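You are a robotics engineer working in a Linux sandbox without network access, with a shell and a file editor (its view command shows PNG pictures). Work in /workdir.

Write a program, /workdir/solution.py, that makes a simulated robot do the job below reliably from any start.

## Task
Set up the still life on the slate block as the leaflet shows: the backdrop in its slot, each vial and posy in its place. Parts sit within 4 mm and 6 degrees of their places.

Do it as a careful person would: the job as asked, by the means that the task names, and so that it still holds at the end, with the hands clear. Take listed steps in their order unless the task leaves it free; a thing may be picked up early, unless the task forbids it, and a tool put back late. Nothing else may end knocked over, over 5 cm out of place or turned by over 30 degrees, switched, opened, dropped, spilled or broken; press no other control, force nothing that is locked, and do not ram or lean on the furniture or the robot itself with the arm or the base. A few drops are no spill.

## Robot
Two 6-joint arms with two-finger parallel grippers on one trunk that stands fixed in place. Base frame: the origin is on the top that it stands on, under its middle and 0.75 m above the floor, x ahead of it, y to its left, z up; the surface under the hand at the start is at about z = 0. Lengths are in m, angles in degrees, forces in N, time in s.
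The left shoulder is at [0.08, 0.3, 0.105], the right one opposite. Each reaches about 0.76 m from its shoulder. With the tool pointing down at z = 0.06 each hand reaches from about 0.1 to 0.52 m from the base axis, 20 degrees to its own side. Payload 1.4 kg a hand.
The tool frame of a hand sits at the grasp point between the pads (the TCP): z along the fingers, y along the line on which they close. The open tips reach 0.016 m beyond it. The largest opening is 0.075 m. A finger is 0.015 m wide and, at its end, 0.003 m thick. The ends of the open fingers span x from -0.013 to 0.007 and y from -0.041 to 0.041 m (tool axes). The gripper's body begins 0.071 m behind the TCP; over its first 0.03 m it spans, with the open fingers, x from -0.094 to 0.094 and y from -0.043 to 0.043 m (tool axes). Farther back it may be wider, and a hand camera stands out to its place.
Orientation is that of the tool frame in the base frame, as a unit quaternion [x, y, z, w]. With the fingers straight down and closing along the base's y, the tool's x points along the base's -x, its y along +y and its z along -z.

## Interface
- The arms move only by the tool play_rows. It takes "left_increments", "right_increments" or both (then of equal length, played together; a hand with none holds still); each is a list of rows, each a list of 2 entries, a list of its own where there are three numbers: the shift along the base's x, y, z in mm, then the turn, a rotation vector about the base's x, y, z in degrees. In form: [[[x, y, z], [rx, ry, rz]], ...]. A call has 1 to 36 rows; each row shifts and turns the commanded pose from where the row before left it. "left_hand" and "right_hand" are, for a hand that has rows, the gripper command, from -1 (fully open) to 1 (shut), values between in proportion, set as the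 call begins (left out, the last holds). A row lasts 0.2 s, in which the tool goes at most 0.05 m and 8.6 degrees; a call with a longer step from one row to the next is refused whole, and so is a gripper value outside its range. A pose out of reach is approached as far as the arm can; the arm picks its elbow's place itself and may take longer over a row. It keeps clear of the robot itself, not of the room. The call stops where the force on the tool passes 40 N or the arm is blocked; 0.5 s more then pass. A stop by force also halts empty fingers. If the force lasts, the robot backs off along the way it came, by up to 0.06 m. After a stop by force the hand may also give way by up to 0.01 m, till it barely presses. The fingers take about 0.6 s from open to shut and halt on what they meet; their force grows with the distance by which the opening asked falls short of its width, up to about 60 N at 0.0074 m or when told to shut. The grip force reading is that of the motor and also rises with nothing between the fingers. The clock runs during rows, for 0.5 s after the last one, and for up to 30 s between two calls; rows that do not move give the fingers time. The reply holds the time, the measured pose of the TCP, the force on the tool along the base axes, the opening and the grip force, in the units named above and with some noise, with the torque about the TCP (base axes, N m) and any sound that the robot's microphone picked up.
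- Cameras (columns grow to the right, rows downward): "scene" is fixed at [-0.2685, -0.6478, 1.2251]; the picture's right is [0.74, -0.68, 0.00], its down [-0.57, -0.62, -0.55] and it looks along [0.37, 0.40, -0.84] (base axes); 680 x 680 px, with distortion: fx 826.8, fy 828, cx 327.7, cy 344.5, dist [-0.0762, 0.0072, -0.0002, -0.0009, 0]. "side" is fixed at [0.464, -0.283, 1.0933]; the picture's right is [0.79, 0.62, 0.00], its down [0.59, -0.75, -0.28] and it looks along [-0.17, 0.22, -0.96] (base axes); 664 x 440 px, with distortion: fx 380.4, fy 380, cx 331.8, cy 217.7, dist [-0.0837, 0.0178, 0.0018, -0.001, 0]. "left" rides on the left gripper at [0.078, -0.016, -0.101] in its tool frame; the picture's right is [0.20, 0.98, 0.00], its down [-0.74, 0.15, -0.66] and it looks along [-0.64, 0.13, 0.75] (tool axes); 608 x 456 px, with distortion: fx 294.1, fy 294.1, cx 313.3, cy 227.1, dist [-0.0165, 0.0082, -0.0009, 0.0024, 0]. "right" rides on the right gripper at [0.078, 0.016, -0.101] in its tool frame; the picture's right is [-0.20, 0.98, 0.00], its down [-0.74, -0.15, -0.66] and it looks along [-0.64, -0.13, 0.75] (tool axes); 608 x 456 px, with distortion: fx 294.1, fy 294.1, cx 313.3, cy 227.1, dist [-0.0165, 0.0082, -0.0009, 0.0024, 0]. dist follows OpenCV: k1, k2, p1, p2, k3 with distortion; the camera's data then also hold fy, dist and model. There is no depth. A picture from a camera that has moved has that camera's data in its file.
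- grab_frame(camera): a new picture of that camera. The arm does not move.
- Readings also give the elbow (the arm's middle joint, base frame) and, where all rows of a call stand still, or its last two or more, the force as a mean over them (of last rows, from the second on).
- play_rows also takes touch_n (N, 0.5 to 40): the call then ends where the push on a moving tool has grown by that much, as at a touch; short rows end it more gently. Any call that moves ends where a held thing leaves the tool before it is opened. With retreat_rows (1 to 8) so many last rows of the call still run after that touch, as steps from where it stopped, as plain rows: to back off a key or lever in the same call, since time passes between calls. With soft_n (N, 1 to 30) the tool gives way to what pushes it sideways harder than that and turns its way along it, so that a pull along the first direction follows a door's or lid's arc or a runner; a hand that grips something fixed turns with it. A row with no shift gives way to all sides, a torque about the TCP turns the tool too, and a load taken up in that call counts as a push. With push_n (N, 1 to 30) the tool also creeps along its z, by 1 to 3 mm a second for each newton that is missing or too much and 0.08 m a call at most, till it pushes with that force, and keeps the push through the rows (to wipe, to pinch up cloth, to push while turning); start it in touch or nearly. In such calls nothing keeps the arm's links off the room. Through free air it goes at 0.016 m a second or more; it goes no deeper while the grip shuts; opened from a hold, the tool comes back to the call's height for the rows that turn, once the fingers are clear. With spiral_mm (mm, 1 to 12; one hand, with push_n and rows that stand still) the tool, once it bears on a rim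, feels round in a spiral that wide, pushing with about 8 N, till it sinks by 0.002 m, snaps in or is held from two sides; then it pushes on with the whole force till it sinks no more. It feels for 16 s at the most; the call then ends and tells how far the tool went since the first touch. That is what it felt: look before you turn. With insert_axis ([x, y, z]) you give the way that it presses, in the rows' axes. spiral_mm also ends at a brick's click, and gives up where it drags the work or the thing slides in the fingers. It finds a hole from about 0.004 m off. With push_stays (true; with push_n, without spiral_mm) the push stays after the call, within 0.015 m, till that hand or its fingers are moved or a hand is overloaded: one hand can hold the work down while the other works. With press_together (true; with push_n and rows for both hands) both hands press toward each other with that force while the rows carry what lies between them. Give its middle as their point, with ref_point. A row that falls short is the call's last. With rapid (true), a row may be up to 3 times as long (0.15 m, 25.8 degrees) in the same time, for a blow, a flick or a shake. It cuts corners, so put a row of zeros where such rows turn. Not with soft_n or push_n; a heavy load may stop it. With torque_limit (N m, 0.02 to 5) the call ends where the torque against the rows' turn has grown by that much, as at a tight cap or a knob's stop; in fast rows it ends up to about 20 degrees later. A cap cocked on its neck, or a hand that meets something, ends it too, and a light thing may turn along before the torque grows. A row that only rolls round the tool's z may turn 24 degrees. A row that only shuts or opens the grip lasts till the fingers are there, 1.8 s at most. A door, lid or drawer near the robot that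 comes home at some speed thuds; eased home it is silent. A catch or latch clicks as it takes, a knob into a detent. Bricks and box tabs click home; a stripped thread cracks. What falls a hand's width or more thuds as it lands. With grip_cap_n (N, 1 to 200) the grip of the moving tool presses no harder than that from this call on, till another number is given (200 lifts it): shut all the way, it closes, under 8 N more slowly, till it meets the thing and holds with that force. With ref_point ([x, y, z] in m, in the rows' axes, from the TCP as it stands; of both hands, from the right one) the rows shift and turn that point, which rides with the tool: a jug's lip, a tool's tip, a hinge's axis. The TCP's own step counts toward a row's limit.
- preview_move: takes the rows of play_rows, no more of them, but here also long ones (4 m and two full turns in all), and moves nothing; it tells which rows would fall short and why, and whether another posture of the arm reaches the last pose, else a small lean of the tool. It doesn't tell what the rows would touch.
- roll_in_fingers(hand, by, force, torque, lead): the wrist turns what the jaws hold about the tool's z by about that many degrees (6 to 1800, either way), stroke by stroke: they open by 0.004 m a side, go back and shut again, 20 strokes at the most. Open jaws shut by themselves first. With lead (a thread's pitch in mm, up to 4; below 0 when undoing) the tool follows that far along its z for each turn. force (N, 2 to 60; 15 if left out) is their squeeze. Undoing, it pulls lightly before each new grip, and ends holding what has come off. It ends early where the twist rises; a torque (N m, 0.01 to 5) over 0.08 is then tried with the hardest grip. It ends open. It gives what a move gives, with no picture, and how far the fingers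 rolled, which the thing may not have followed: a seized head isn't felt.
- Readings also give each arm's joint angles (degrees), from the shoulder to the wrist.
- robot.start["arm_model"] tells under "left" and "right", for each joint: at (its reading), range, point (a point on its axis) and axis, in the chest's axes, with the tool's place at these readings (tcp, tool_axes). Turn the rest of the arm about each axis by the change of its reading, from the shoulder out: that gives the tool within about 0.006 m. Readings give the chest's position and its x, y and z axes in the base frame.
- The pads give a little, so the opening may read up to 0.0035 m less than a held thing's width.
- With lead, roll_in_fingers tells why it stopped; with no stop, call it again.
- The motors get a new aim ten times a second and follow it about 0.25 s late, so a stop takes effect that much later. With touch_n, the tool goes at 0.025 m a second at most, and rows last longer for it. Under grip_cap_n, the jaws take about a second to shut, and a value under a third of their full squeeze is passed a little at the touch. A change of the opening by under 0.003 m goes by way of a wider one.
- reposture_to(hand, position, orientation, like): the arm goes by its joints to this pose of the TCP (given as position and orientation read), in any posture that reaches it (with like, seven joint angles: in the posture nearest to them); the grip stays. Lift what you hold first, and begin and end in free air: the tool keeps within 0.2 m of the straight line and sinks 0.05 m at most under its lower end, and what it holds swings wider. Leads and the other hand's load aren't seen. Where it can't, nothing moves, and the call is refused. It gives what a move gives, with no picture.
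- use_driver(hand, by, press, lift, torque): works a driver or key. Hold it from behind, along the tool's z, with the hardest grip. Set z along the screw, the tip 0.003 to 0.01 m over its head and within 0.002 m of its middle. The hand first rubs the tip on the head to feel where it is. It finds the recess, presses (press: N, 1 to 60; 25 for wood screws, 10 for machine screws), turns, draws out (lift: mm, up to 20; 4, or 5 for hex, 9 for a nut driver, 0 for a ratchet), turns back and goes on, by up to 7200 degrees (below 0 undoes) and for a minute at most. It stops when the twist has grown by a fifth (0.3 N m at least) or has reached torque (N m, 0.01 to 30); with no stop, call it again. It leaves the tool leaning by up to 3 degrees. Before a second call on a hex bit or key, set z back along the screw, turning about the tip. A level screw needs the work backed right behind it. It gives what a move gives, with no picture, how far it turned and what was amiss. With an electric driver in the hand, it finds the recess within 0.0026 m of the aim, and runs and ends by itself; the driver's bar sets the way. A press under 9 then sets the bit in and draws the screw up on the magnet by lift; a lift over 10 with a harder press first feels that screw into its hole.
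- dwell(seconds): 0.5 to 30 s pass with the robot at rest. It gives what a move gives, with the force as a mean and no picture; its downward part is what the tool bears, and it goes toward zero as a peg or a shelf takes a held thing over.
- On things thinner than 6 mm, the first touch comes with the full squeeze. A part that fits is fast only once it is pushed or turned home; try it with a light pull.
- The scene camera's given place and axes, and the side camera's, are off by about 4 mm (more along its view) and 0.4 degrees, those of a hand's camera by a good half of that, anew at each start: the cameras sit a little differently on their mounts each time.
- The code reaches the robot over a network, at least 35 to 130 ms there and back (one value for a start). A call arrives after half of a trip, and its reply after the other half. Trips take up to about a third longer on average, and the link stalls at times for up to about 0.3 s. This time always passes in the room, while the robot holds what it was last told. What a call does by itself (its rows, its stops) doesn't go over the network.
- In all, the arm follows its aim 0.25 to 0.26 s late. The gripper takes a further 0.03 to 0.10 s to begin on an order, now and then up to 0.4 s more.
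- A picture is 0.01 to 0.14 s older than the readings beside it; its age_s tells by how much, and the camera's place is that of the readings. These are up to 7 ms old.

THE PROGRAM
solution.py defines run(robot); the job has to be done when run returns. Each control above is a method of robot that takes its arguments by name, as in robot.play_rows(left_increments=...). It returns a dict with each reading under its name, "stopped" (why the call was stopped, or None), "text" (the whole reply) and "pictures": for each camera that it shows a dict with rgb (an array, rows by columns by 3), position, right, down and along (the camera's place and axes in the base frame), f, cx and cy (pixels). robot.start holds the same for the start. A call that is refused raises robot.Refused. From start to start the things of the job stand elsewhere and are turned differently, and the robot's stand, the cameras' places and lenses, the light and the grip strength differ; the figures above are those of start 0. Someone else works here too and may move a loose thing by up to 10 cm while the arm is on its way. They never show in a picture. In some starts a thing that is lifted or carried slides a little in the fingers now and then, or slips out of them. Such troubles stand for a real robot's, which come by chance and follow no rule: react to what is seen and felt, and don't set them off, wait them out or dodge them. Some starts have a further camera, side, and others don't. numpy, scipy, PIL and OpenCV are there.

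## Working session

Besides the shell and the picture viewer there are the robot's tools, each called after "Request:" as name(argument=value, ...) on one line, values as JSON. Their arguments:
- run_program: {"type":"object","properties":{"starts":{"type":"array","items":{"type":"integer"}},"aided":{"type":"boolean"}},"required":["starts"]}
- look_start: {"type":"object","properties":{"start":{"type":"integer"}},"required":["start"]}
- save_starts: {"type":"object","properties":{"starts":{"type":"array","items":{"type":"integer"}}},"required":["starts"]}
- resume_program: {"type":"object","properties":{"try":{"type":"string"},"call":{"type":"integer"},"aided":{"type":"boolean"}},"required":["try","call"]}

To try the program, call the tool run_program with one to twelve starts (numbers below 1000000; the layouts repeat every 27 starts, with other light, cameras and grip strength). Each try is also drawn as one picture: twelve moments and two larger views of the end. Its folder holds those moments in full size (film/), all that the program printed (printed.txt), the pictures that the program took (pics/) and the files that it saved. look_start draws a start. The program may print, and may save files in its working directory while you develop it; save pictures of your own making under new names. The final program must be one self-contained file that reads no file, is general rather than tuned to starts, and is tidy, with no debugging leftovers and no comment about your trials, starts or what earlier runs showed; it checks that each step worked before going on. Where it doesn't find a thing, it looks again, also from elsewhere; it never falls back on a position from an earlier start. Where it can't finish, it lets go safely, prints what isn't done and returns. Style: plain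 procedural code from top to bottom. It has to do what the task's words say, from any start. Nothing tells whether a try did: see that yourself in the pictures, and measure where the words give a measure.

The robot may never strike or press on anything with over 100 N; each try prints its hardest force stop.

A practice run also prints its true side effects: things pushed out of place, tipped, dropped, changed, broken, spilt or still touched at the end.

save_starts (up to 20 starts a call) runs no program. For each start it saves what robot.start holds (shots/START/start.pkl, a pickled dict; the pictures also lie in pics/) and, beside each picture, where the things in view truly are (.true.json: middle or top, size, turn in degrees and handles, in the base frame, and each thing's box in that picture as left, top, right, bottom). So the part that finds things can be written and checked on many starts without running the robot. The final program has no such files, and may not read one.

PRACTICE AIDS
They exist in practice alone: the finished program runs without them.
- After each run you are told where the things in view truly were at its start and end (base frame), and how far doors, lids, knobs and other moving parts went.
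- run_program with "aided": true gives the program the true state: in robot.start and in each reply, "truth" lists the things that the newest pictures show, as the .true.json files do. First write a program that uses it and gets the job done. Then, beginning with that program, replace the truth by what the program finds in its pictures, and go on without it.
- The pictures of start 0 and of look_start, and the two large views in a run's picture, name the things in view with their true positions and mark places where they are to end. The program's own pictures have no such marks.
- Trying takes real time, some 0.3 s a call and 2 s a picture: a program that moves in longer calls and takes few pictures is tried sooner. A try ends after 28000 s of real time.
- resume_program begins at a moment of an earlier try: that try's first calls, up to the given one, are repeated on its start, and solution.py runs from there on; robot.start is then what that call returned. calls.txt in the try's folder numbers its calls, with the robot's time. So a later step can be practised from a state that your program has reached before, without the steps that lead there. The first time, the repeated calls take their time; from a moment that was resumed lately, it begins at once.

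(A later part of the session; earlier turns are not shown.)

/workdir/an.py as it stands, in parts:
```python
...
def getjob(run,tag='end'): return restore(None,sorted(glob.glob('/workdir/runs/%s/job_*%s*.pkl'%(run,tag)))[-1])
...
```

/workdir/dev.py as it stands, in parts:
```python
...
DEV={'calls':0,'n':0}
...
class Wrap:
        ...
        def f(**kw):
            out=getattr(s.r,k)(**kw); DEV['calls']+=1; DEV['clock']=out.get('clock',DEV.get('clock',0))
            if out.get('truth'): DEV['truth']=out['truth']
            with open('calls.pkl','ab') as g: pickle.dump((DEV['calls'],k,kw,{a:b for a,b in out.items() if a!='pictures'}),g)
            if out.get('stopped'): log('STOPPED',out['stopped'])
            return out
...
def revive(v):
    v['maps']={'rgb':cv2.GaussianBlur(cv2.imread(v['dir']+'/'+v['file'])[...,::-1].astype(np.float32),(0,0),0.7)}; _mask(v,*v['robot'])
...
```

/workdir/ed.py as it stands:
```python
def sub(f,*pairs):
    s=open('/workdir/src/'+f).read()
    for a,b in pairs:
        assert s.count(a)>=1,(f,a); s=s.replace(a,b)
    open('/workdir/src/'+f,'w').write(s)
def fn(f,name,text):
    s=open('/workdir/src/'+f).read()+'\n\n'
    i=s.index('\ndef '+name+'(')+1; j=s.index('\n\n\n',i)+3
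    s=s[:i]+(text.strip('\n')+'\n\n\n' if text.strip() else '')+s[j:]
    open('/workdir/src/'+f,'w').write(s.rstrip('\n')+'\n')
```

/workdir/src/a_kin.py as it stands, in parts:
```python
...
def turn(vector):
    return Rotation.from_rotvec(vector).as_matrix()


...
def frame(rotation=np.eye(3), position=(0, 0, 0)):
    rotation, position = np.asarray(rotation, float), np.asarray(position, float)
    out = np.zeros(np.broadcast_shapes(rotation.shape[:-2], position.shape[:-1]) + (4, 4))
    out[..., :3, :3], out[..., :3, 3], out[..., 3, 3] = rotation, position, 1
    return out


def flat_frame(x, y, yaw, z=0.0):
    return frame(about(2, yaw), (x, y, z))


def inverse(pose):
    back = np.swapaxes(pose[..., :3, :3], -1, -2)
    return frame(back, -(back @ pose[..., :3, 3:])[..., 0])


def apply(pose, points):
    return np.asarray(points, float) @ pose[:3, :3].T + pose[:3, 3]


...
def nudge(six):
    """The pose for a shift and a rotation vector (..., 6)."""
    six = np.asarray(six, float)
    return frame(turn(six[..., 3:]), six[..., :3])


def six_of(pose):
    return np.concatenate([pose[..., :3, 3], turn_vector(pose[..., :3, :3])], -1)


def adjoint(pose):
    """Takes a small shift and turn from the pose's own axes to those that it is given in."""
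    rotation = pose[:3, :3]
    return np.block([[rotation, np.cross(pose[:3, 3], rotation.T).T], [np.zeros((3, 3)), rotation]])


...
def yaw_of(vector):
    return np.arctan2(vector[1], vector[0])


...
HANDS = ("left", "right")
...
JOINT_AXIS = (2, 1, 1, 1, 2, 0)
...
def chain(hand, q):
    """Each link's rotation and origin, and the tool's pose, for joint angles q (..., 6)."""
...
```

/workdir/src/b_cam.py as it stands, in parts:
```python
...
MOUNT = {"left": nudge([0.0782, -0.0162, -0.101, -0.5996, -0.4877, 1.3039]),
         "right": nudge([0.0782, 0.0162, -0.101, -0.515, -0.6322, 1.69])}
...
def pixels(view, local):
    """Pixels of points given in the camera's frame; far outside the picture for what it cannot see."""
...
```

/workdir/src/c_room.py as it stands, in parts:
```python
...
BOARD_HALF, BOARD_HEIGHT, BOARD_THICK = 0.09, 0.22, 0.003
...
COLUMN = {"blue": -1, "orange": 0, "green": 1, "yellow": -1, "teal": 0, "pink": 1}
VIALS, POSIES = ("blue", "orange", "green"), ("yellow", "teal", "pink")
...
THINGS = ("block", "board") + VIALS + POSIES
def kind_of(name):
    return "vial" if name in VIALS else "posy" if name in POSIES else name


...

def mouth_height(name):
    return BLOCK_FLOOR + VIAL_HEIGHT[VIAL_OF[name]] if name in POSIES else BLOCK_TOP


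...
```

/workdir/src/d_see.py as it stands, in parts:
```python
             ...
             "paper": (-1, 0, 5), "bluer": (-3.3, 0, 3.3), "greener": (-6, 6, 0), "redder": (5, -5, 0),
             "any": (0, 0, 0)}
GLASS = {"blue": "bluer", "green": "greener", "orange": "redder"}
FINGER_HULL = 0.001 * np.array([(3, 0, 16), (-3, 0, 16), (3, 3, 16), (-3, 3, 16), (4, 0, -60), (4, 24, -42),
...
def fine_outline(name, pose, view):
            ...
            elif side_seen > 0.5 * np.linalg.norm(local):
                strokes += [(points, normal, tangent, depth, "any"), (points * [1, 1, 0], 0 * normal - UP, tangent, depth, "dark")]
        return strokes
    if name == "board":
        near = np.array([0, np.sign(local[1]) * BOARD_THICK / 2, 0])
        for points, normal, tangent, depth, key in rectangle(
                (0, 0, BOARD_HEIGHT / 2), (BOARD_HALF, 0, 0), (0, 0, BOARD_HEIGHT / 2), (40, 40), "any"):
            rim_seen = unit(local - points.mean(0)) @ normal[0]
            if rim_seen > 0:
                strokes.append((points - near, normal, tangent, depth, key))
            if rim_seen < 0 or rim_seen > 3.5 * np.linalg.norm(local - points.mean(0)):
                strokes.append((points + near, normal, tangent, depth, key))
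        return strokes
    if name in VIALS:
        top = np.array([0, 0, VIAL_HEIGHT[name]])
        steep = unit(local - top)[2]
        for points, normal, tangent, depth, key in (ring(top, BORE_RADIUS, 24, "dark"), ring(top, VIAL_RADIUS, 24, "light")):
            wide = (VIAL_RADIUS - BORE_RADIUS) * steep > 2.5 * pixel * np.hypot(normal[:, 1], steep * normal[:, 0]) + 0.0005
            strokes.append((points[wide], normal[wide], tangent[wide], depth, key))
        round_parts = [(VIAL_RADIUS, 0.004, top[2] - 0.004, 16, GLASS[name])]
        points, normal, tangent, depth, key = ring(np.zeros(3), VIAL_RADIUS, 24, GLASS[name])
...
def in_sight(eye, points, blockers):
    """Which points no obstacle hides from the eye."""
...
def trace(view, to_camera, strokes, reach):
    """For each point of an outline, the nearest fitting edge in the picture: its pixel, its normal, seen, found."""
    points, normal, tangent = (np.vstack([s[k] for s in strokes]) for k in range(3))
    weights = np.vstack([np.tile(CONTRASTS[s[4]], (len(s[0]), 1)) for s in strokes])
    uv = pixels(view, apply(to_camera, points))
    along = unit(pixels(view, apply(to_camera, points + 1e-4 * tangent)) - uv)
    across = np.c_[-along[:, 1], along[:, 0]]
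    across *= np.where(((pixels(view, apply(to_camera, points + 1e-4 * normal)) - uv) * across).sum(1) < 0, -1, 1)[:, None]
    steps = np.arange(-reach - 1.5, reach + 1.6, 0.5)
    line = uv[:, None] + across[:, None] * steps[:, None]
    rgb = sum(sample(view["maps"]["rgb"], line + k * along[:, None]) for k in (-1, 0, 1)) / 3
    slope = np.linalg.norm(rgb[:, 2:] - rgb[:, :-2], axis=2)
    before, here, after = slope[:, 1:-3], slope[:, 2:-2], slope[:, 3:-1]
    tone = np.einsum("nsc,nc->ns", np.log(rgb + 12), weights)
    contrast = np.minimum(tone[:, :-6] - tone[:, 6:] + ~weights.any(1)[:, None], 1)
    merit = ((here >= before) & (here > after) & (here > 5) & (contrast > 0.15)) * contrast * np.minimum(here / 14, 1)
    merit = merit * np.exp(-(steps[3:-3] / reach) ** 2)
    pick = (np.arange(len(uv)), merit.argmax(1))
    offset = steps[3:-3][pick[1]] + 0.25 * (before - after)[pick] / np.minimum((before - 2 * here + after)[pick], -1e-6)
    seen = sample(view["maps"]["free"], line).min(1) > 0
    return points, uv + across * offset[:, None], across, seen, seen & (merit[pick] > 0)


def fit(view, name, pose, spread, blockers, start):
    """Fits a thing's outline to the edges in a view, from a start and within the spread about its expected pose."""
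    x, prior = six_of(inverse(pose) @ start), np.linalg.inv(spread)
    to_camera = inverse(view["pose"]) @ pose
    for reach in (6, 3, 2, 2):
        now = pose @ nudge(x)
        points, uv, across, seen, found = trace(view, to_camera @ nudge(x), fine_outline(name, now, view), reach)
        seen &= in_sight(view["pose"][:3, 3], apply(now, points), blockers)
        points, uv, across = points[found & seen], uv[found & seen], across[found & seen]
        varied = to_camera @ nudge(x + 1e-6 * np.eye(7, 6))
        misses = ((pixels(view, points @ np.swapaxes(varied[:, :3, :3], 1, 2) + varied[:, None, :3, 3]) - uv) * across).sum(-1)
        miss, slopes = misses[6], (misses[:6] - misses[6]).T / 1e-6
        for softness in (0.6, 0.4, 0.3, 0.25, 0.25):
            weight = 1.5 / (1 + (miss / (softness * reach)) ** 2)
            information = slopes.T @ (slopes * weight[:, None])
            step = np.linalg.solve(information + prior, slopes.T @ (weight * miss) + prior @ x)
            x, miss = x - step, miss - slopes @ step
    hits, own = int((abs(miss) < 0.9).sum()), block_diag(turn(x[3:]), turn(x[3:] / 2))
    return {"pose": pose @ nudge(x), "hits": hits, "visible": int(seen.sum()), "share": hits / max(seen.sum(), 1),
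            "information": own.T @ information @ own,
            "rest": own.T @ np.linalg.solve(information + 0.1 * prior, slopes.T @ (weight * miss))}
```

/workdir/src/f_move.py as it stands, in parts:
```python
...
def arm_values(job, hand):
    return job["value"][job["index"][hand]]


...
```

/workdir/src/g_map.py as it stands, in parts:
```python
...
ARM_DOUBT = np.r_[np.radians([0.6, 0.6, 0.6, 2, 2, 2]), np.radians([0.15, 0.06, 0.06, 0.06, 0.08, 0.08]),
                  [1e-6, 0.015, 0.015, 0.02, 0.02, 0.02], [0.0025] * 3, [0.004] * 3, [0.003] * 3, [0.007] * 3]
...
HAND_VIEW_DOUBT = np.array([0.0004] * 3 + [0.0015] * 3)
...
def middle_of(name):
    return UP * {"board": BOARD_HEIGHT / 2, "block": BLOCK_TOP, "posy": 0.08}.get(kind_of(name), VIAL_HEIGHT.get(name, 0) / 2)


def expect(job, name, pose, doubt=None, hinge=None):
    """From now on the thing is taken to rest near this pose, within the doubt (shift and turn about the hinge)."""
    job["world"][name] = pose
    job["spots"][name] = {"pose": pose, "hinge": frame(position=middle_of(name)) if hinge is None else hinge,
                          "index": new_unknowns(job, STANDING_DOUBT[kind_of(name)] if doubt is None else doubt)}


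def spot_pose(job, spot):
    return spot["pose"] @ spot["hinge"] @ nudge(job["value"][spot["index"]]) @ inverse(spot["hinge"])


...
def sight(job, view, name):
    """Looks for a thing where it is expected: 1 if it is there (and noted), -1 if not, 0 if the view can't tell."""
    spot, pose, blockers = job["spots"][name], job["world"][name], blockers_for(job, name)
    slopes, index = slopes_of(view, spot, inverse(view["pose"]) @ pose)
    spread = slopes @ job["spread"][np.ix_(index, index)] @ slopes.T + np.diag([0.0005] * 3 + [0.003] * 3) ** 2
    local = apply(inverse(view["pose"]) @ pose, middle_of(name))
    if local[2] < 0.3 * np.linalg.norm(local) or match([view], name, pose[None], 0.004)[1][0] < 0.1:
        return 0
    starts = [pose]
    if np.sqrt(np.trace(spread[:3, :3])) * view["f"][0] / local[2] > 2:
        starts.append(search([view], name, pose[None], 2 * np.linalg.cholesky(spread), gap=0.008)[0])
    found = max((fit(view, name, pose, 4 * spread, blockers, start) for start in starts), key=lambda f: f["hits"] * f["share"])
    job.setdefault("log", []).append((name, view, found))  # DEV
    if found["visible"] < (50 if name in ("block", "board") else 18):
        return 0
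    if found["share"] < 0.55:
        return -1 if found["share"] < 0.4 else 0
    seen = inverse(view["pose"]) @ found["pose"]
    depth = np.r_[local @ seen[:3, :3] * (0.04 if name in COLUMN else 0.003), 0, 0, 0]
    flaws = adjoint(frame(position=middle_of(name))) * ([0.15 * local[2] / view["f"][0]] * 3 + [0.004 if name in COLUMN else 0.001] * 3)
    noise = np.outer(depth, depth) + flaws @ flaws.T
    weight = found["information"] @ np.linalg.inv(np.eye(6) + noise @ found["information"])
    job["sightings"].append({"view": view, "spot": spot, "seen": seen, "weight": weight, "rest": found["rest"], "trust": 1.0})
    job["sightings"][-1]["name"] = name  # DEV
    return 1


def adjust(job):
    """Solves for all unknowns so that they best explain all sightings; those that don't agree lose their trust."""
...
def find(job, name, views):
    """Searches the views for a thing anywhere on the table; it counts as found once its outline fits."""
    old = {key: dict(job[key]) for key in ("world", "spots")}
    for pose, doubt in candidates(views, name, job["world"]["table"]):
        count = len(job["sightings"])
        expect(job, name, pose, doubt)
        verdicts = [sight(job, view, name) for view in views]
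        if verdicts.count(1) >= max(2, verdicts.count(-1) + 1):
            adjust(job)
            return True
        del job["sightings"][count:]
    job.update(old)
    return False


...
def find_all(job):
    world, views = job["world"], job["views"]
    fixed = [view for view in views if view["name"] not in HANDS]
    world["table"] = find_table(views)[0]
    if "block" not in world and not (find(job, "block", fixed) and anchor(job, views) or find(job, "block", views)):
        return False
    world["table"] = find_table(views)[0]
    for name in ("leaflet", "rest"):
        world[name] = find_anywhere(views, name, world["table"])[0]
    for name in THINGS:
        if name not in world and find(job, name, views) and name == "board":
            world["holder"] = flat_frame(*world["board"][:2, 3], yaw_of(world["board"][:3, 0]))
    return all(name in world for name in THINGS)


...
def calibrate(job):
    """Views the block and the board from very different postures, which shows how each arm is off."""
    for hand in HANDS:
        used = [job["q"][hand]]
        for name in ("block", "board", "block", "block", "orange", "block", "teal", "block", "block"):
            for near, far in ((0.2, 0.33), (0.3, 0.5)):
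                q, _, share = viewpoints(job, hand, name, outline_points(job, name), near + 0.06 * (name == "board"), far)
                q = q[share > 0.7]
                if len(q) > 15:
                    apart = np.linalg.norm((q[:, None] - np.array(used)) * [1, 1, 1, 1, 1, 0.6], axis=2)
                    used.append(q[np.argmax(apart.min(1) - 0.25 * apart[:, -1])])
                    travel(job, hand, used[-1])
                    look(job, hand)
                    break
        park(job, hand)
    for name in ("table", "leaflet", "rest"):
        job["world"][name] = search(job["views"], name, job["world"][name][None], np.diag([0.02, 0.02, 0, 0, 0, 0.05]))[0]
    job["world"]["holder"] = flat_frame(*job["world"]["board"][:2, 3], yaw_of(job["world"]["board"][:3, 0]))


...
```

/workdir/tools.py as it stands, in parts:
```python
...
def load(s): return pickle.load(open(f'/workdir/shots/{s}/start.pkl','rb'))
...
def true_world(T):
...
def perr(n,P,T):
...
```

View /workdir/tmp/a.png

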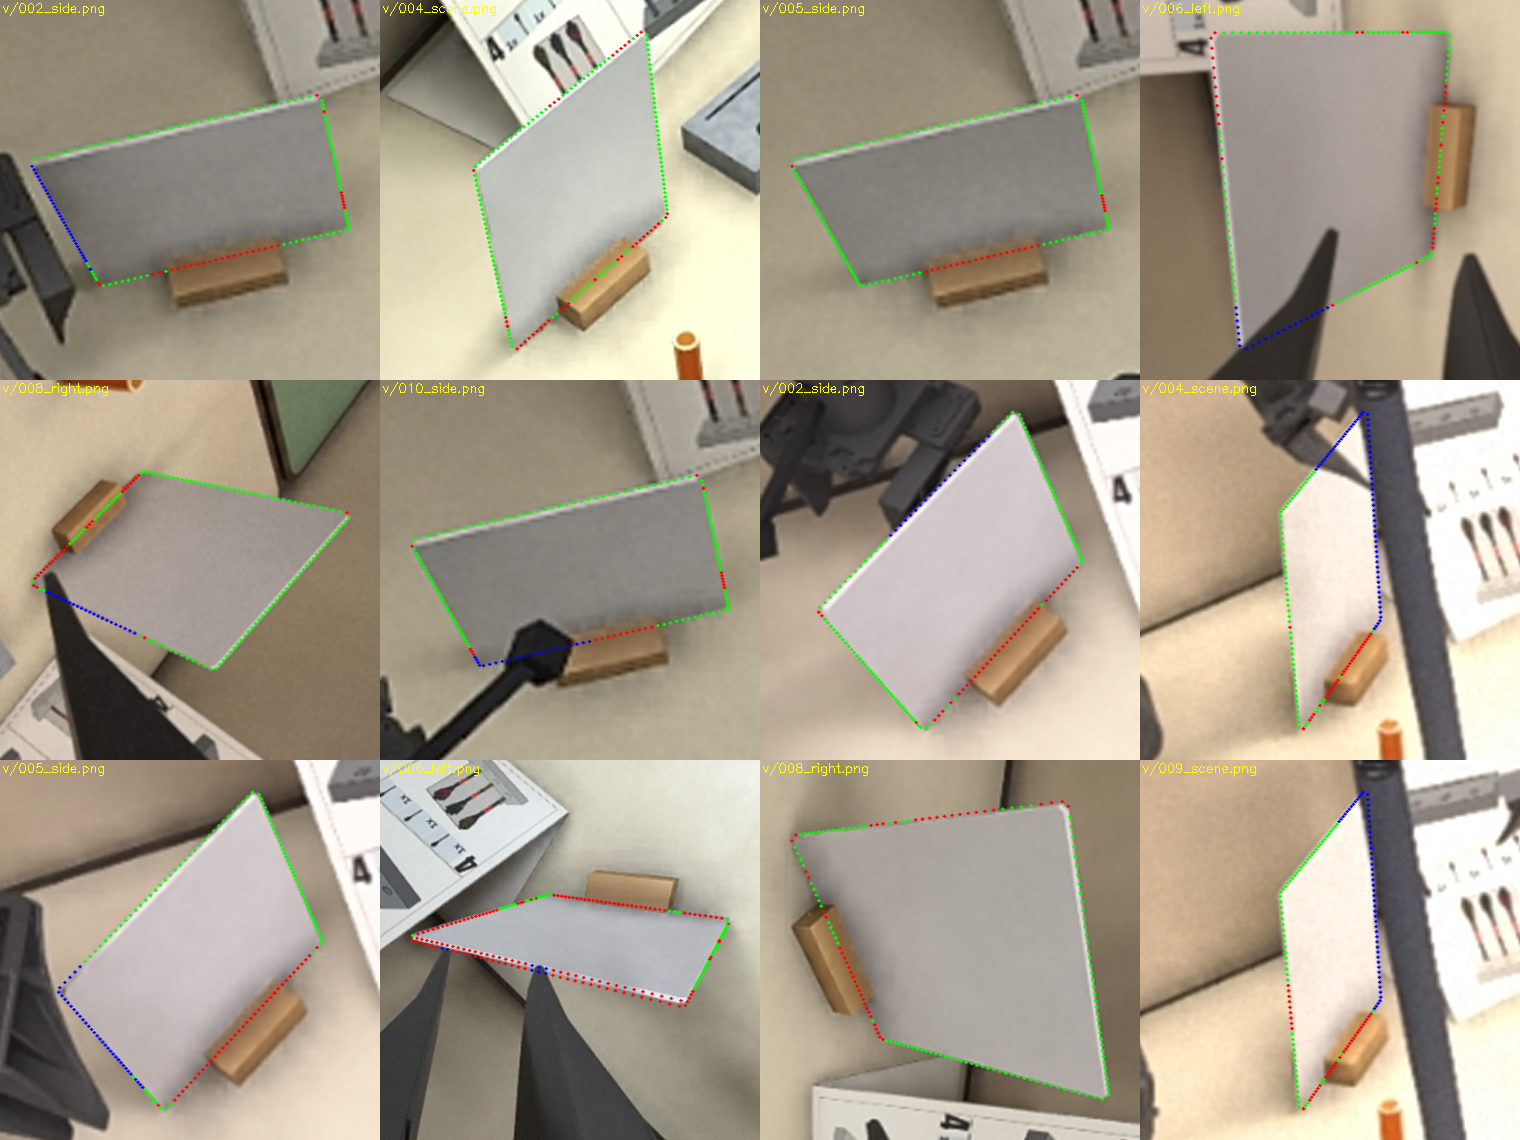

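```bash
cd /workdir && python - <<'E'
from ed import *
sub('d_see.py',('''            if rim_seen > 0:
                strokes.append((points - near, normal, tangent, depth, key))
            if rim_seen < 0 or rim_seen > 3.5 * np.linalg.norm(local - points.mean(0)):
                strokes.append((points + near, normal, tangent, depth, key))
''','''            if rim_seen * BOARD_THICK > 1.5 * pixel and pose[2, :3] @ normal[0] > 0.7:
                strokes += [(points - near, normal, tangent, depth, "light"), (points + near, normal, tangent, depth, "dark")]
            else:
                strokes.append((points - near * np.sign(rim_seen), normal, tangent, depth, key))
'''),
("    contrast = np.minimum(tone[:, :-6] - tone[:, 6:] + ~weights.any(1)[:, None], 1)\n","    contrast = np.clip(tone[:, :-6] - tone[:, 6:], 0.4 * np.concatenate([[s[4] == \"any\"] * len(s[0]) for s in strokes])[:, None], 1)\n"),
('"any": (0, 0, 0)','"any": (-8, 0, 8)'))
fn('d_see.py','fit','''def fit(view, name, pose, spread, blockers, start):
    """Fits a thing's outline to the edges in a view, within the spread about its expected pose; each stroke may be a little off."""
    x, prior = six_of(inverse(pose) @ start), np.linalg.inv(spread)
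    to_camera = inverse(view["pose"]) @ pose
    for reach in (6, 3, 2, 2):
        now = pose @ nudge(x)
        strokes = fine_outline(name, now, view)
        points, uv, across, seen, found = trace(view, to_camera @ nudge(x), strokes, reach)
        seen &= in_sight(view["pose"][:3, 3], apply(now, points), blockers)
        member = np.repeat(np.eye(len(strokes)), [len(s[0]) for s in strokes], 0)
        points, uv, across, member = (values[found & seen] for values in (points, uv, across, member))
        varied = to_camera @ nudge(x + 1e-6 * np.eye(7, 6))
        misses = ((pixels(view, points @ np.swapaxes(varied[:, :3, :3], 1, 2) + varied[:, None, :3, 3]) - uv) * across).sum(-1)
        miss, slopes = misses[6], (misses[:6] - misses[6]).T / 1e-6
        for softness in (0.6, 0.4, 0.3, 0.25, 0.25):
            shared = member * (6 / (1 + (miss / (softness * reach)) ** 2))[:, None]
            weight = np.diag(shared.sum(1)) - shared / (shared.sum(0) + EDGE_DOUBT[kind_of(name)] ** -2) @ shared.T
            information = slopes.T @ weight @ slopes
            step = np.linalg.solve(information + prior, slopes.T @ weight @ miss + prior @ x)
            x, miss = x - step, miss - slopes @ step
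    hits, own = int((abs(miss) < 0.7 + EDGE_DOUBT[kind_of(name)]).sum()), block_diag(turn(x[3:]), turn(x[3:] / 2))
    return {"pose": pose @ nudge(x), "hits": hits, "visible": int(seen.sum()), "share": hits / max(seen.sum(), 1),
            "information": own.T @ information @ own,
            "rest": own.T @ np.linalg.solve(information + 0.1 * prior, slopes.T @ weight @ miss)}''')
sub('d_see.py',('GLASS = {','EDGE_DOUBT = {"block": 0.15, "board": 0.4, "vial": 0.25, "posy": 0.45}\nGLASS = {'))
sub('g_map.py',('''    flaws = adjoint(frame(position=middle_of(name))) * ([0.15 * local[2] / view["f"][0]] * 3 + [0.004 if name in COLUMN else 0.001] * 3)
    noise = np.outer(depth, depth) + flaws @ flaws.T
''','''    flaws = adjoint(frame(position=middle_of(name))) * ([0.1] * 3 + [8 if name in COLUMN else 1] * 3) * local[2] / view["f"][0]
    noise = np.outer(depth, depth) + flaws @ flaws.T
'''),("[:-24]","[:-40]"),("[-24:]","[-40:]"),
('''        if name not in world and find(job, name, views) and name == "board":
            world["holder"] = flat_frame(*world["board"][:2, 3], yaw_of(world["board"][:3, 0]))
''','''        if name not in world:
            find(job, name, views)
'''),
('''        expect(job, name, pose, doubt)
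        verdicts''','''        expect(job, name, pose, doubt)
        if name == "board":
            job["world"]["holder"] = holder_of(pose)
        verdicts'''),
('''    job["world"]["holder"] = flat_frame(*job["world"]["board"][:2, 3], yaw_of(job["world"]["board"][:3, 0]))''','''    job["world"]["holder"] = holder_of(job["world"]["board"])'''))
sub('c_room.py',('def mouth_height','def holder_of(board):\n    return flat_frame(*board[:2, 3], yaw_of(board[:3, 0]))\n\n\ndef mouth_height'))
E
cat > tmp/t18.py <<'E'
exec(open('/workdir/an.py').read())
for run in sys.argv[1:]:
    job=getjob(run); s=int(run.split('start')[1])%27; W=true_world(s)
    job['views']=DEV['views']
    for v in job['views']: revive(v)
    for it in range(2):
        adjust(job); job['sightings']=[]; job['log']=[]
        for v in job['views']:
            for n in THINGS: sight(job,v,n)
    adjust(job)
    print(run,' '.join('%s %.1f/%.1f'%(n,*perr(n,job['world'][n],W[n])) for n in THINGS))
    for h in HANDS:
        v=arm_values(job,h); print(h,np.degrees(v[:6]),np.degrees(v[6:12]),v[12:18]*100,v[18:21]*1e3,np.degrees(v[21:24]),v[24:27]*1e3,np.degrees(v[27:]))
    print('view errs',np.std([job['value'][v['index'][30:]]/HAND_VIEW_DOUBT for v in job['views'] if v['name'] in HANDS],0))
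    for n in THINGS:
        print(n,'share',' '.join('%d'%(f['share']*9.99) for m,v,f in job['log'] if m==n and f['visible']>17),' trust',' '.join('%d'%(x['trust']*10) for x in job['sightings'] if x['name']==n), job['world'][n][2,2:]*1000)
    for v in job['views']: v['maps']={}
    del job['log']; pickle.dump(job,open('/workdir/tmp/re_%s.pkl'%run,'wb'))
E
python tmp/t18.py 008_start10 008_start2 008_start4
```

```text
008_start10 block 7.9/0.8 board 5.4/0.3 blue 8.2/0.0 orange 5.2/0.0 green 7.3/0.0 yellow 8.7/0.7 teal 8.8/1.1 pink 9.5/0.5
left [-0.59  0.46 -0.23  0.76  1.78 -2.9 ] [-0.07 -0.02  0.02 -0.06  0.04 -0.09] [0.   1.53 1.11 3.05 2.56 0.23] [-0.32 -0.52 -1.33] [-0.1  -0.11 -0.14] [-0.16 -0.44 -1.31] [-0.03 -0.77 -0.25]
right [ 0.11 -0.27  0.63  2.12 -1.47 -0.83] [-0.07  0.03 -0.02 -0.04 -0.02 -0.11] [-0.    2.48 -1.92  4.93  2.42  0.48] [ 2.64  1.02 -3.64] [-0.08  0.04 -0.04] [ 3.44 -0.91 -2.72] [-0.11 -0.48  0.06]
view errs [0.58 0.4  0.47 0.54 0.6  0.84]
block share 8 9 9 9 9 9 8 9 9 8 9 9 8 8 7 9 8 7 9 9 9 9 7 9 9  trust 9 9 9 9 9 9 9 9 9 8 9 9 9 9 9 8 9 9 9 9 9 7 9 8 [1000.   -0.]
board share 8 9 8 8 9 8 8 8 9 9 9 9 9 9 9 9 9 9 9 9 9 9 8  trust 9 9 9 6 7 8 8 9 6 4 6 7 9 9 9 [999.87   6.29]
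blue share 9 8 9 9 9 9 9 9 9 9 9 9 9 6 9 9  trust 9 9 9 9 8 9 9 9 8 9 9 9 9 9 9 9 [1000.      0.24]
orange share 9 9 8 9 6 9 9 9 9 9 9 9 9 9  trust 9 9 9 9 5 9 9 9 9 9 9 9 9 9 [1000.      0.23]
green share 9 8 9 7 9 8 9 9 9 9 9  trust 9 9 9 9 8 8 9 9 9 9 9 [1000.      0.25]
yellow share 8 7 4 8 6 8 8 9 7 5 8 7 6 5 3 7 4  trust 8 8 8 8 8 8 9 7 9 9 9 4 9 9 [11.38 19.54]
teal share 6 9 8 8 8 7 9 7 7 8 7 7 7 8 9  trust 8 8 9 9 9 9 9 7 6 8 9 9 9 9 9 [-11.66  20.65]
pink share 8 7 7 7 8 6 7 6 5 8 8 6 9 6 8  trust 9 9 9 9 9 9 8 7 9 8 9 8 9 9 9 [ 4.01 20.02]
008_start2 block 8.8/0.1 board 9.7/0.2 blue 8.4/0.0 orange 8.9/0.0 green 9.1/0.0 yellow 8.5/0.4 teal 11.3/0.3 pink 8.4/0.5
left [ 0.23  0.16  0.14  3.05 -1.16 -0.38] [-0.08 -0.05 -0.05 -0.03 -0.05 -0.06] [ 0.    1.62  0.09  2.5   1.95 -0.11] [-0.76  1.16 -2.61] [-0.03  0.02  0.03] [ 4.94  1.68 -5.09] [ 0.21 -1.    0.13]
right [ 0.57  0.07  0.12  1.32 -1.76  1.65] [-0.02 -0.   -0.   -0.01  0.   -0.04] [-0.    0.09  0.45  5.01  3.5   0.5 ] [ 0.01 -0.41 -1.51] [ 0.12 -0.11 -0.08] [-0.46 -1.66 -3.57] [-0.1  -0.73  0.25]
view errs [0.43 0.5  0.6  0.45 0.5  0.54]
block share 9 9 9 9 9 9 9 9 8 8 9 9 8 9 9 9 9 9 9 9 9 9  trust 6 9 9 6 9 9 7 9 9 9 9 9 9 9 9 8 9 9 9 9 9 9 [1000.   -0.]
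board share 7 9 9 9 9 9 9 8 9 9 9 9 9 9 9  trust 9 8 9 8 9 7 8 9 8 6 9 9 9 [999.85   6.15]
blue share 8 9 9 8 9 8 9 9 9 9 9 9 9 7 9 9 9 9  trust 9 9 9 9 9 9 9 9 9 9 9 9 8 8 9 9 9 9 [1000.      0.06]
orange share 9 9 9 9 9 9 9  trust 9 9 9 9 8 9 9 [1000.      0.29]
green share 9 9 9 9 9 9 9 8 9 9 9 9 9  trust 9 9 9 9 9 9 9 9 9 9 9 9 9 [1000.      0.27]
yellow share 9 9 8 9 8 9 9 9 9 7 9  trust 9 9 9 9 9 9 9 9 8 9 9 [ 5.14 19.76]
teal share 9 8 7 9 9 9 8 8 7 8 5 7 9 7 8  trust 9 9 9 9 9 8 8 9 9 7 5 6 8 7 8 [-2.16 20.3 ]
pink share 7 9 8 8 9 9 7 8 6 8 8 6 6 7  trust 8 9 9 8 9 9 9 9 9 9 9 4 9 9 [ 5.6  19.57]
008_start4 block 1.0/0.4 board 1.6/0.2 blue 0.9/0.0 orange 0.6/0.0 green 0.2/0.0 yellow 1.1/0.2 teal 2.1/0.3 pink 1.0/0.2
left [-0.24 -0.12  0.05 -1.47  0.86 -0.39] [-0.06 -0.01  0.04 -0.04 -0.06  0.01] [-0.    1.99 -0.    1.61  2.72  0.16] [-1.41  0.8   0.66] [ 0.06 -0.15 -0.11] [-5.2  -0.26 -0.91] [ 0.26 -0.57 -0.09]
right [-0.44  0.02  0.21  0.49  1.82 -1.84] [-0.08  0.05 -0.07 -0.07 -0.02 -0.02] [0.   2.11 0.19 3.11 2.91 0.51] [ 2.55 -1.31  1.43] [ 0.01  0.07 -0.03] [ 2.25 -1.11 -1.82] [-0.09 -0.73 -0.21]
view errs [0.53 0.44 0.43 0.57 0.66 0.56]
block share 8 8 8 9 8 6 8 8 9 7 8 9 8 8 8 8 8 8 7 9 9 8 7 8 9 9  trust 9 9 9 9 9 7 9 9 9 9 8 9 9 8 9 9 9 9 9 7 9 8 9 9 [1000.   -0.]
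board share 7 9 9 9 6 9 7 9 9 9 7 9 9 9 9 9 9  trust 9 9 8 9 1 8 8 9 8 8 8 8 9 9 [999.85   6.06]
blue share 9 9 9 8 9 9 9 9 9 9 8 9 9 9 9  trust 9 9 9 9 9 9 9 9 9 9 8 9 9 9 9 [1000.      0.16]
orange share 8 9 9 9 7 9 8 9 9 9 9 9 9  trust 9 9 9 9 2 9 9 9 9 9 8 9 9 [1000.      0.04]
green share 9 9 9 9 8 9 9 9 8 9 9 9 9 9 9  trust 9 9 9 9 9 9 9 9 9 9 9 8 9 9 9 [1000.      0.03]
yellow share 8 8 8 8 8 8 8 8 8 9 9 8 9 8 8  trust 9 9 9 9 9 9 9 6 9 9 6 9 9 9 9 [ 0.95 20.06]
teal share 8 8 9 9 8 9 9 8 7 7 8 8 8 8 4 8 8 8 8 6 8  trust 9 9 9 9 9 9 9 9 9 8 9 9 9 9 5 9 8 8 7 6 [ 3.94 20.07]
pink share 8 6 7 8 7 8 9 9 7 9 8 6 7 8 8 5 8  trust 9 9 8 9 8 9 9 6 9 7 6 9 6 9 6 7 [-1.96 19.69]
```

```bash
cd /workdir && cat > tmp/t19.py <<'E'
exec(open('/workdir/an.py').read())
from scipy.optimize import minimize
def grav(h,q):
    R,P,T=chain(h,q)
    ms=[(1,1.47,P[1]+R[1]@[0,0,0.13]),(2,0.98,P[2]+R[2]@[0.12,0,0.054]),(3,0.47,P[3]+R[3]@[0.06,0,0.054]),(4,0.4,P[4]+R[4]@[0.0,0,0.004]),(5,0.7,P[5]+R[5]@[0.075,0,-0.005])]
    return np.array([sum(np.cross(c-P[j],[0,0,-9.81*m])@R[j][:,JOINT_AXIS[j]] for k,m,c in ms if k>=j) for j in range(6)])
def cols(v):
    h=v['name']; q=v['angles']; J=v['slopes'][:,:6]; g=grav(h,q); R,P,T=chain(h,q); C=(T@MOUNT[h])
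    d={'off':J,'play':v['slopes'][:,6:12],'lever':v['slopes'][:,12:18],'mount':v['slopes'][:,18:24],'stand':v['slopes'][:,24:30],'grav':J*g,'gsign':J*np.tanh(g/.05),'scale':J*q,'sin':J*np.sin(q),'cos':J*np.cos(q),'sin2':J*np.sin(2*q),'cos2':J*np.cos(2*q)}
    A=[adjoint(inverse(C)@frame(R[k],P[k])) for k in range(5)]
    d['link']=np.hstack([a[:,:3] for a in A]); d['twist']=np.hstack([a[:,3:] for a in A]); return d
DATA=[]
for f in sorted(glob.glob('/workdir/tmp/re_*.pkl')):
    job=pickle.load(open(f,'rb')); n=len(job['value']); W=true_world(int(f.split('start')[1][:-4])%27)
    hv=[x['view'] for x in job['sightings'] if x['view']['name'] in HANDS][0]; sizes={k:c.shape[1] for k,c in cols(hv).items()}; m=sum(sizes.values())-30
    H=np.zeros((n+2*m,)*2); g=np.zeros(n+2*m); x0=np.r_[job['value'],np.zeros(2*m)]
    for x in job['sightings']:
        v=x['view']; S,I=x['slopes'],x['index']
        if v['name'] in HANDS:
            S=np.hstack([S,-adjoint(inverse(x['seen']))@np.hstack(list(cols(v).values()))[:,30:]]); I=np.r_[I,n+m*HANDS.index(v['name'])+np.arange(m)]
        r=six_of(inverse(v['pose']@x['seen'])@spot_pose(job,x['spot']))+x['rest']-S@x0[I]; w=x['weight']*x['trust']
        H[np.ix_(I,I)]+=S.T@w@S; g[I]+=S.T@w@r
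    for nm in('block',)+VIALS:
        sp=job['spots'][nm]; t=six_of(inverse(sp['pose'])@W[nm])[:2]; I=sp['index'][:2]; H[I,I]+=.0004**-2; g[I]-=t*.0004**-2
    idx=[np.r_[job['index'][h],n+m*k+np.arange(m)] for k,h in enumerate(HANDS)]
    vi=np.array([v['index'][30:] for v in job['views'] if v['name'] in HANDS])
    DATA.append((H,g,np.r_[job['doubt'],np.zeros(2*m)],idx,vi))
def ev(sg,show=False):
    tot=0;X=[]
    for H,g,d,idx,vi in DATA:
        d=d.copy()
        for I in idx: d[I]=np.concatenate([np.ones(sizes[k])*sg.get(k,0) for k in sizes])
        d[vi]=HAND_VIEW_DOUBT*sg['view']
        A=np.eye(len(d))+H*d*d[:,None]; z=np.linalg.solve(A,-g*d); tot+=.5*z@(g*d)+.5*np.linalg.slogdet(A)[1]; X+=[(z*d)[I] for I in idx]
    if show:
        X=np.array(X)*1000;i=0
        for k in sizes:
            if np.any(sg.get(k,0)): print(k,X[:,i:i+sizes[k]].mean(0),X[:,i:i+sizes[k]].std(0))
            i+=sizes[k]
    return tot
base={'off':ARM_DOUBT[:6],'play':ARM_DOUBT[6:12],'lever':ARM_DOUBT[12:18],'mount':ARM_DOUBT[18:24],'stand':ARM_DOUBT[24:30],'view':.7}
e0=ev(base,1)
for ch in({'view':1},{'view':.5},{'grav':np.array([0,.003,.003,.02,.02,.02])},{'gsign':.003},{'gsign':.008},{'scale':.003},{'sin':.005,'cos':.005},{'sin2':.002,'cos2':.002},{'link':.001},{'twist':.003},{'link':.001,'twist':.003,'gsign':.003,'view':.4},{'stand':0},{'play':0},{'lever':0,'gsign':.008}): print(ch,round(ev({**base,**ch})-e0,1))
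print(ev({**base,'link':.001,'twist':.003,'gsign':.003,'view':.4,'lever':0,'grav':np.array([0,.003,.003,.01,.01,.01]),'sin':.003,'cos':.003},1)-e0)
E
python tmp/t19.py
```

```text
off [  0.75   0.85   3.25  17.92   0.25 -13.55] [ 5.62  4.16  4.91 24.71 26.43 24.53]
play [-1.16 -0.04 -0.32 -0.65 -0.27 -0.95] [0.42 0.59 0.74 0.46 0.56 0.65]
lever [ 0.   17.07 -1.45 37.17 35.76  4.29] [ 0.    8.73 11.07 13.31  8.82  3.24]
mount [ 0.49  0.16 -1.19 -0.02 -0.79 -1.11] [1.59 0.95 1.76 1.29 1.59 1.05]
stand [  5.84   0.12  -2.57   0.58 -12.78   0.52] [6.41 1.41 1.46 2.59 2.72 2.54]
{'view': 1} -9.0
{'view': 0.5} 23.1
{'grav': array([0.  , 0.  , 0.  , 0.02, 0.02, 0.02])} -21.2
{'gsign': 0.003} -39.0
{'gsign': 0.008} -27.6
{'scale': 0.003} -8.0
{'sin': 0.005, 'cos': 0.005} 7.8
{'sin2': 0.002, 'cos2': 0.002} -5.0
{'link': 0.001} 4.6
{'twist': 0.003} 21.0
{'link': 0.001, 'twist': 0.003, 'gsign': 0.003, 'view': 0.4} -0.4
{'stand': 0} 1230.0
{'play': 0} 47.9
{'lever': 0, 'gsign': 0.008} 32.9
off [  0.3    0.5    2.16  13.28   0.89 -13.88] [ 5.27  3.65  3.32 21.44 25.51 24.73]
play [-1.17  0.29 -0.04 -0.31 -0.11 -0.75] [0.62 0.5  0.39 0.5  0.6  0.26]
mount [ 0.46 -0.35 -0.75 -0.35 -0.41 -0.73] [1.46 0.85 1.45 1.25 1.44 0.88]
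stand [  5.68   0.04  -1.22  -0.19 -13.94   0.14] [6.19 1.57 1.37 1.41 2.65 2.28]
grav [ 0.    0.77  0.53  7.4   4.67 -0.31] [0.   0.18 0.32 3.   3.27 0.79]
gsign [ 0.    1.81  0.18  0.05  1.04 -0.53] [0.   1.91 0.27 0.51 1.08 1.34]
sin [-0.88 -0.08  1.21  0.68 -1.58 -0.62] [1.49 0.61 0.38 1.2  1.   0.75]
cos [-0.14  0.24 -0.39 -0.46 -0.13  0.32] [1.   0.61 0.68 0.74 1.11 1.74]
link [ 0.02  0.07 -0.11 -0.09  0.07  0.22  0.32  0.07  0.03  0.6   0.07  0.1  -0.05 -0.08  0.1 ] [0.38 0.17 0.21 0.15 0.17 0.46 0.28 0.17 0.16 0.27 0.17 0.18 0.23 0.43 0.18]
twist [-0.22 -0.02  0.09 -0.64 -0.06  0.45 -0.03  0.15  0.24  0.33  0.05 -0.02 -0.07 -0.43 -0.07] [1.21 0.44 0.54 1.23 0.17 0.72 0.61 0.42 1.36 1.54 0.26 0.24 0.17 1.44 0.18]
7.092327840393409
```

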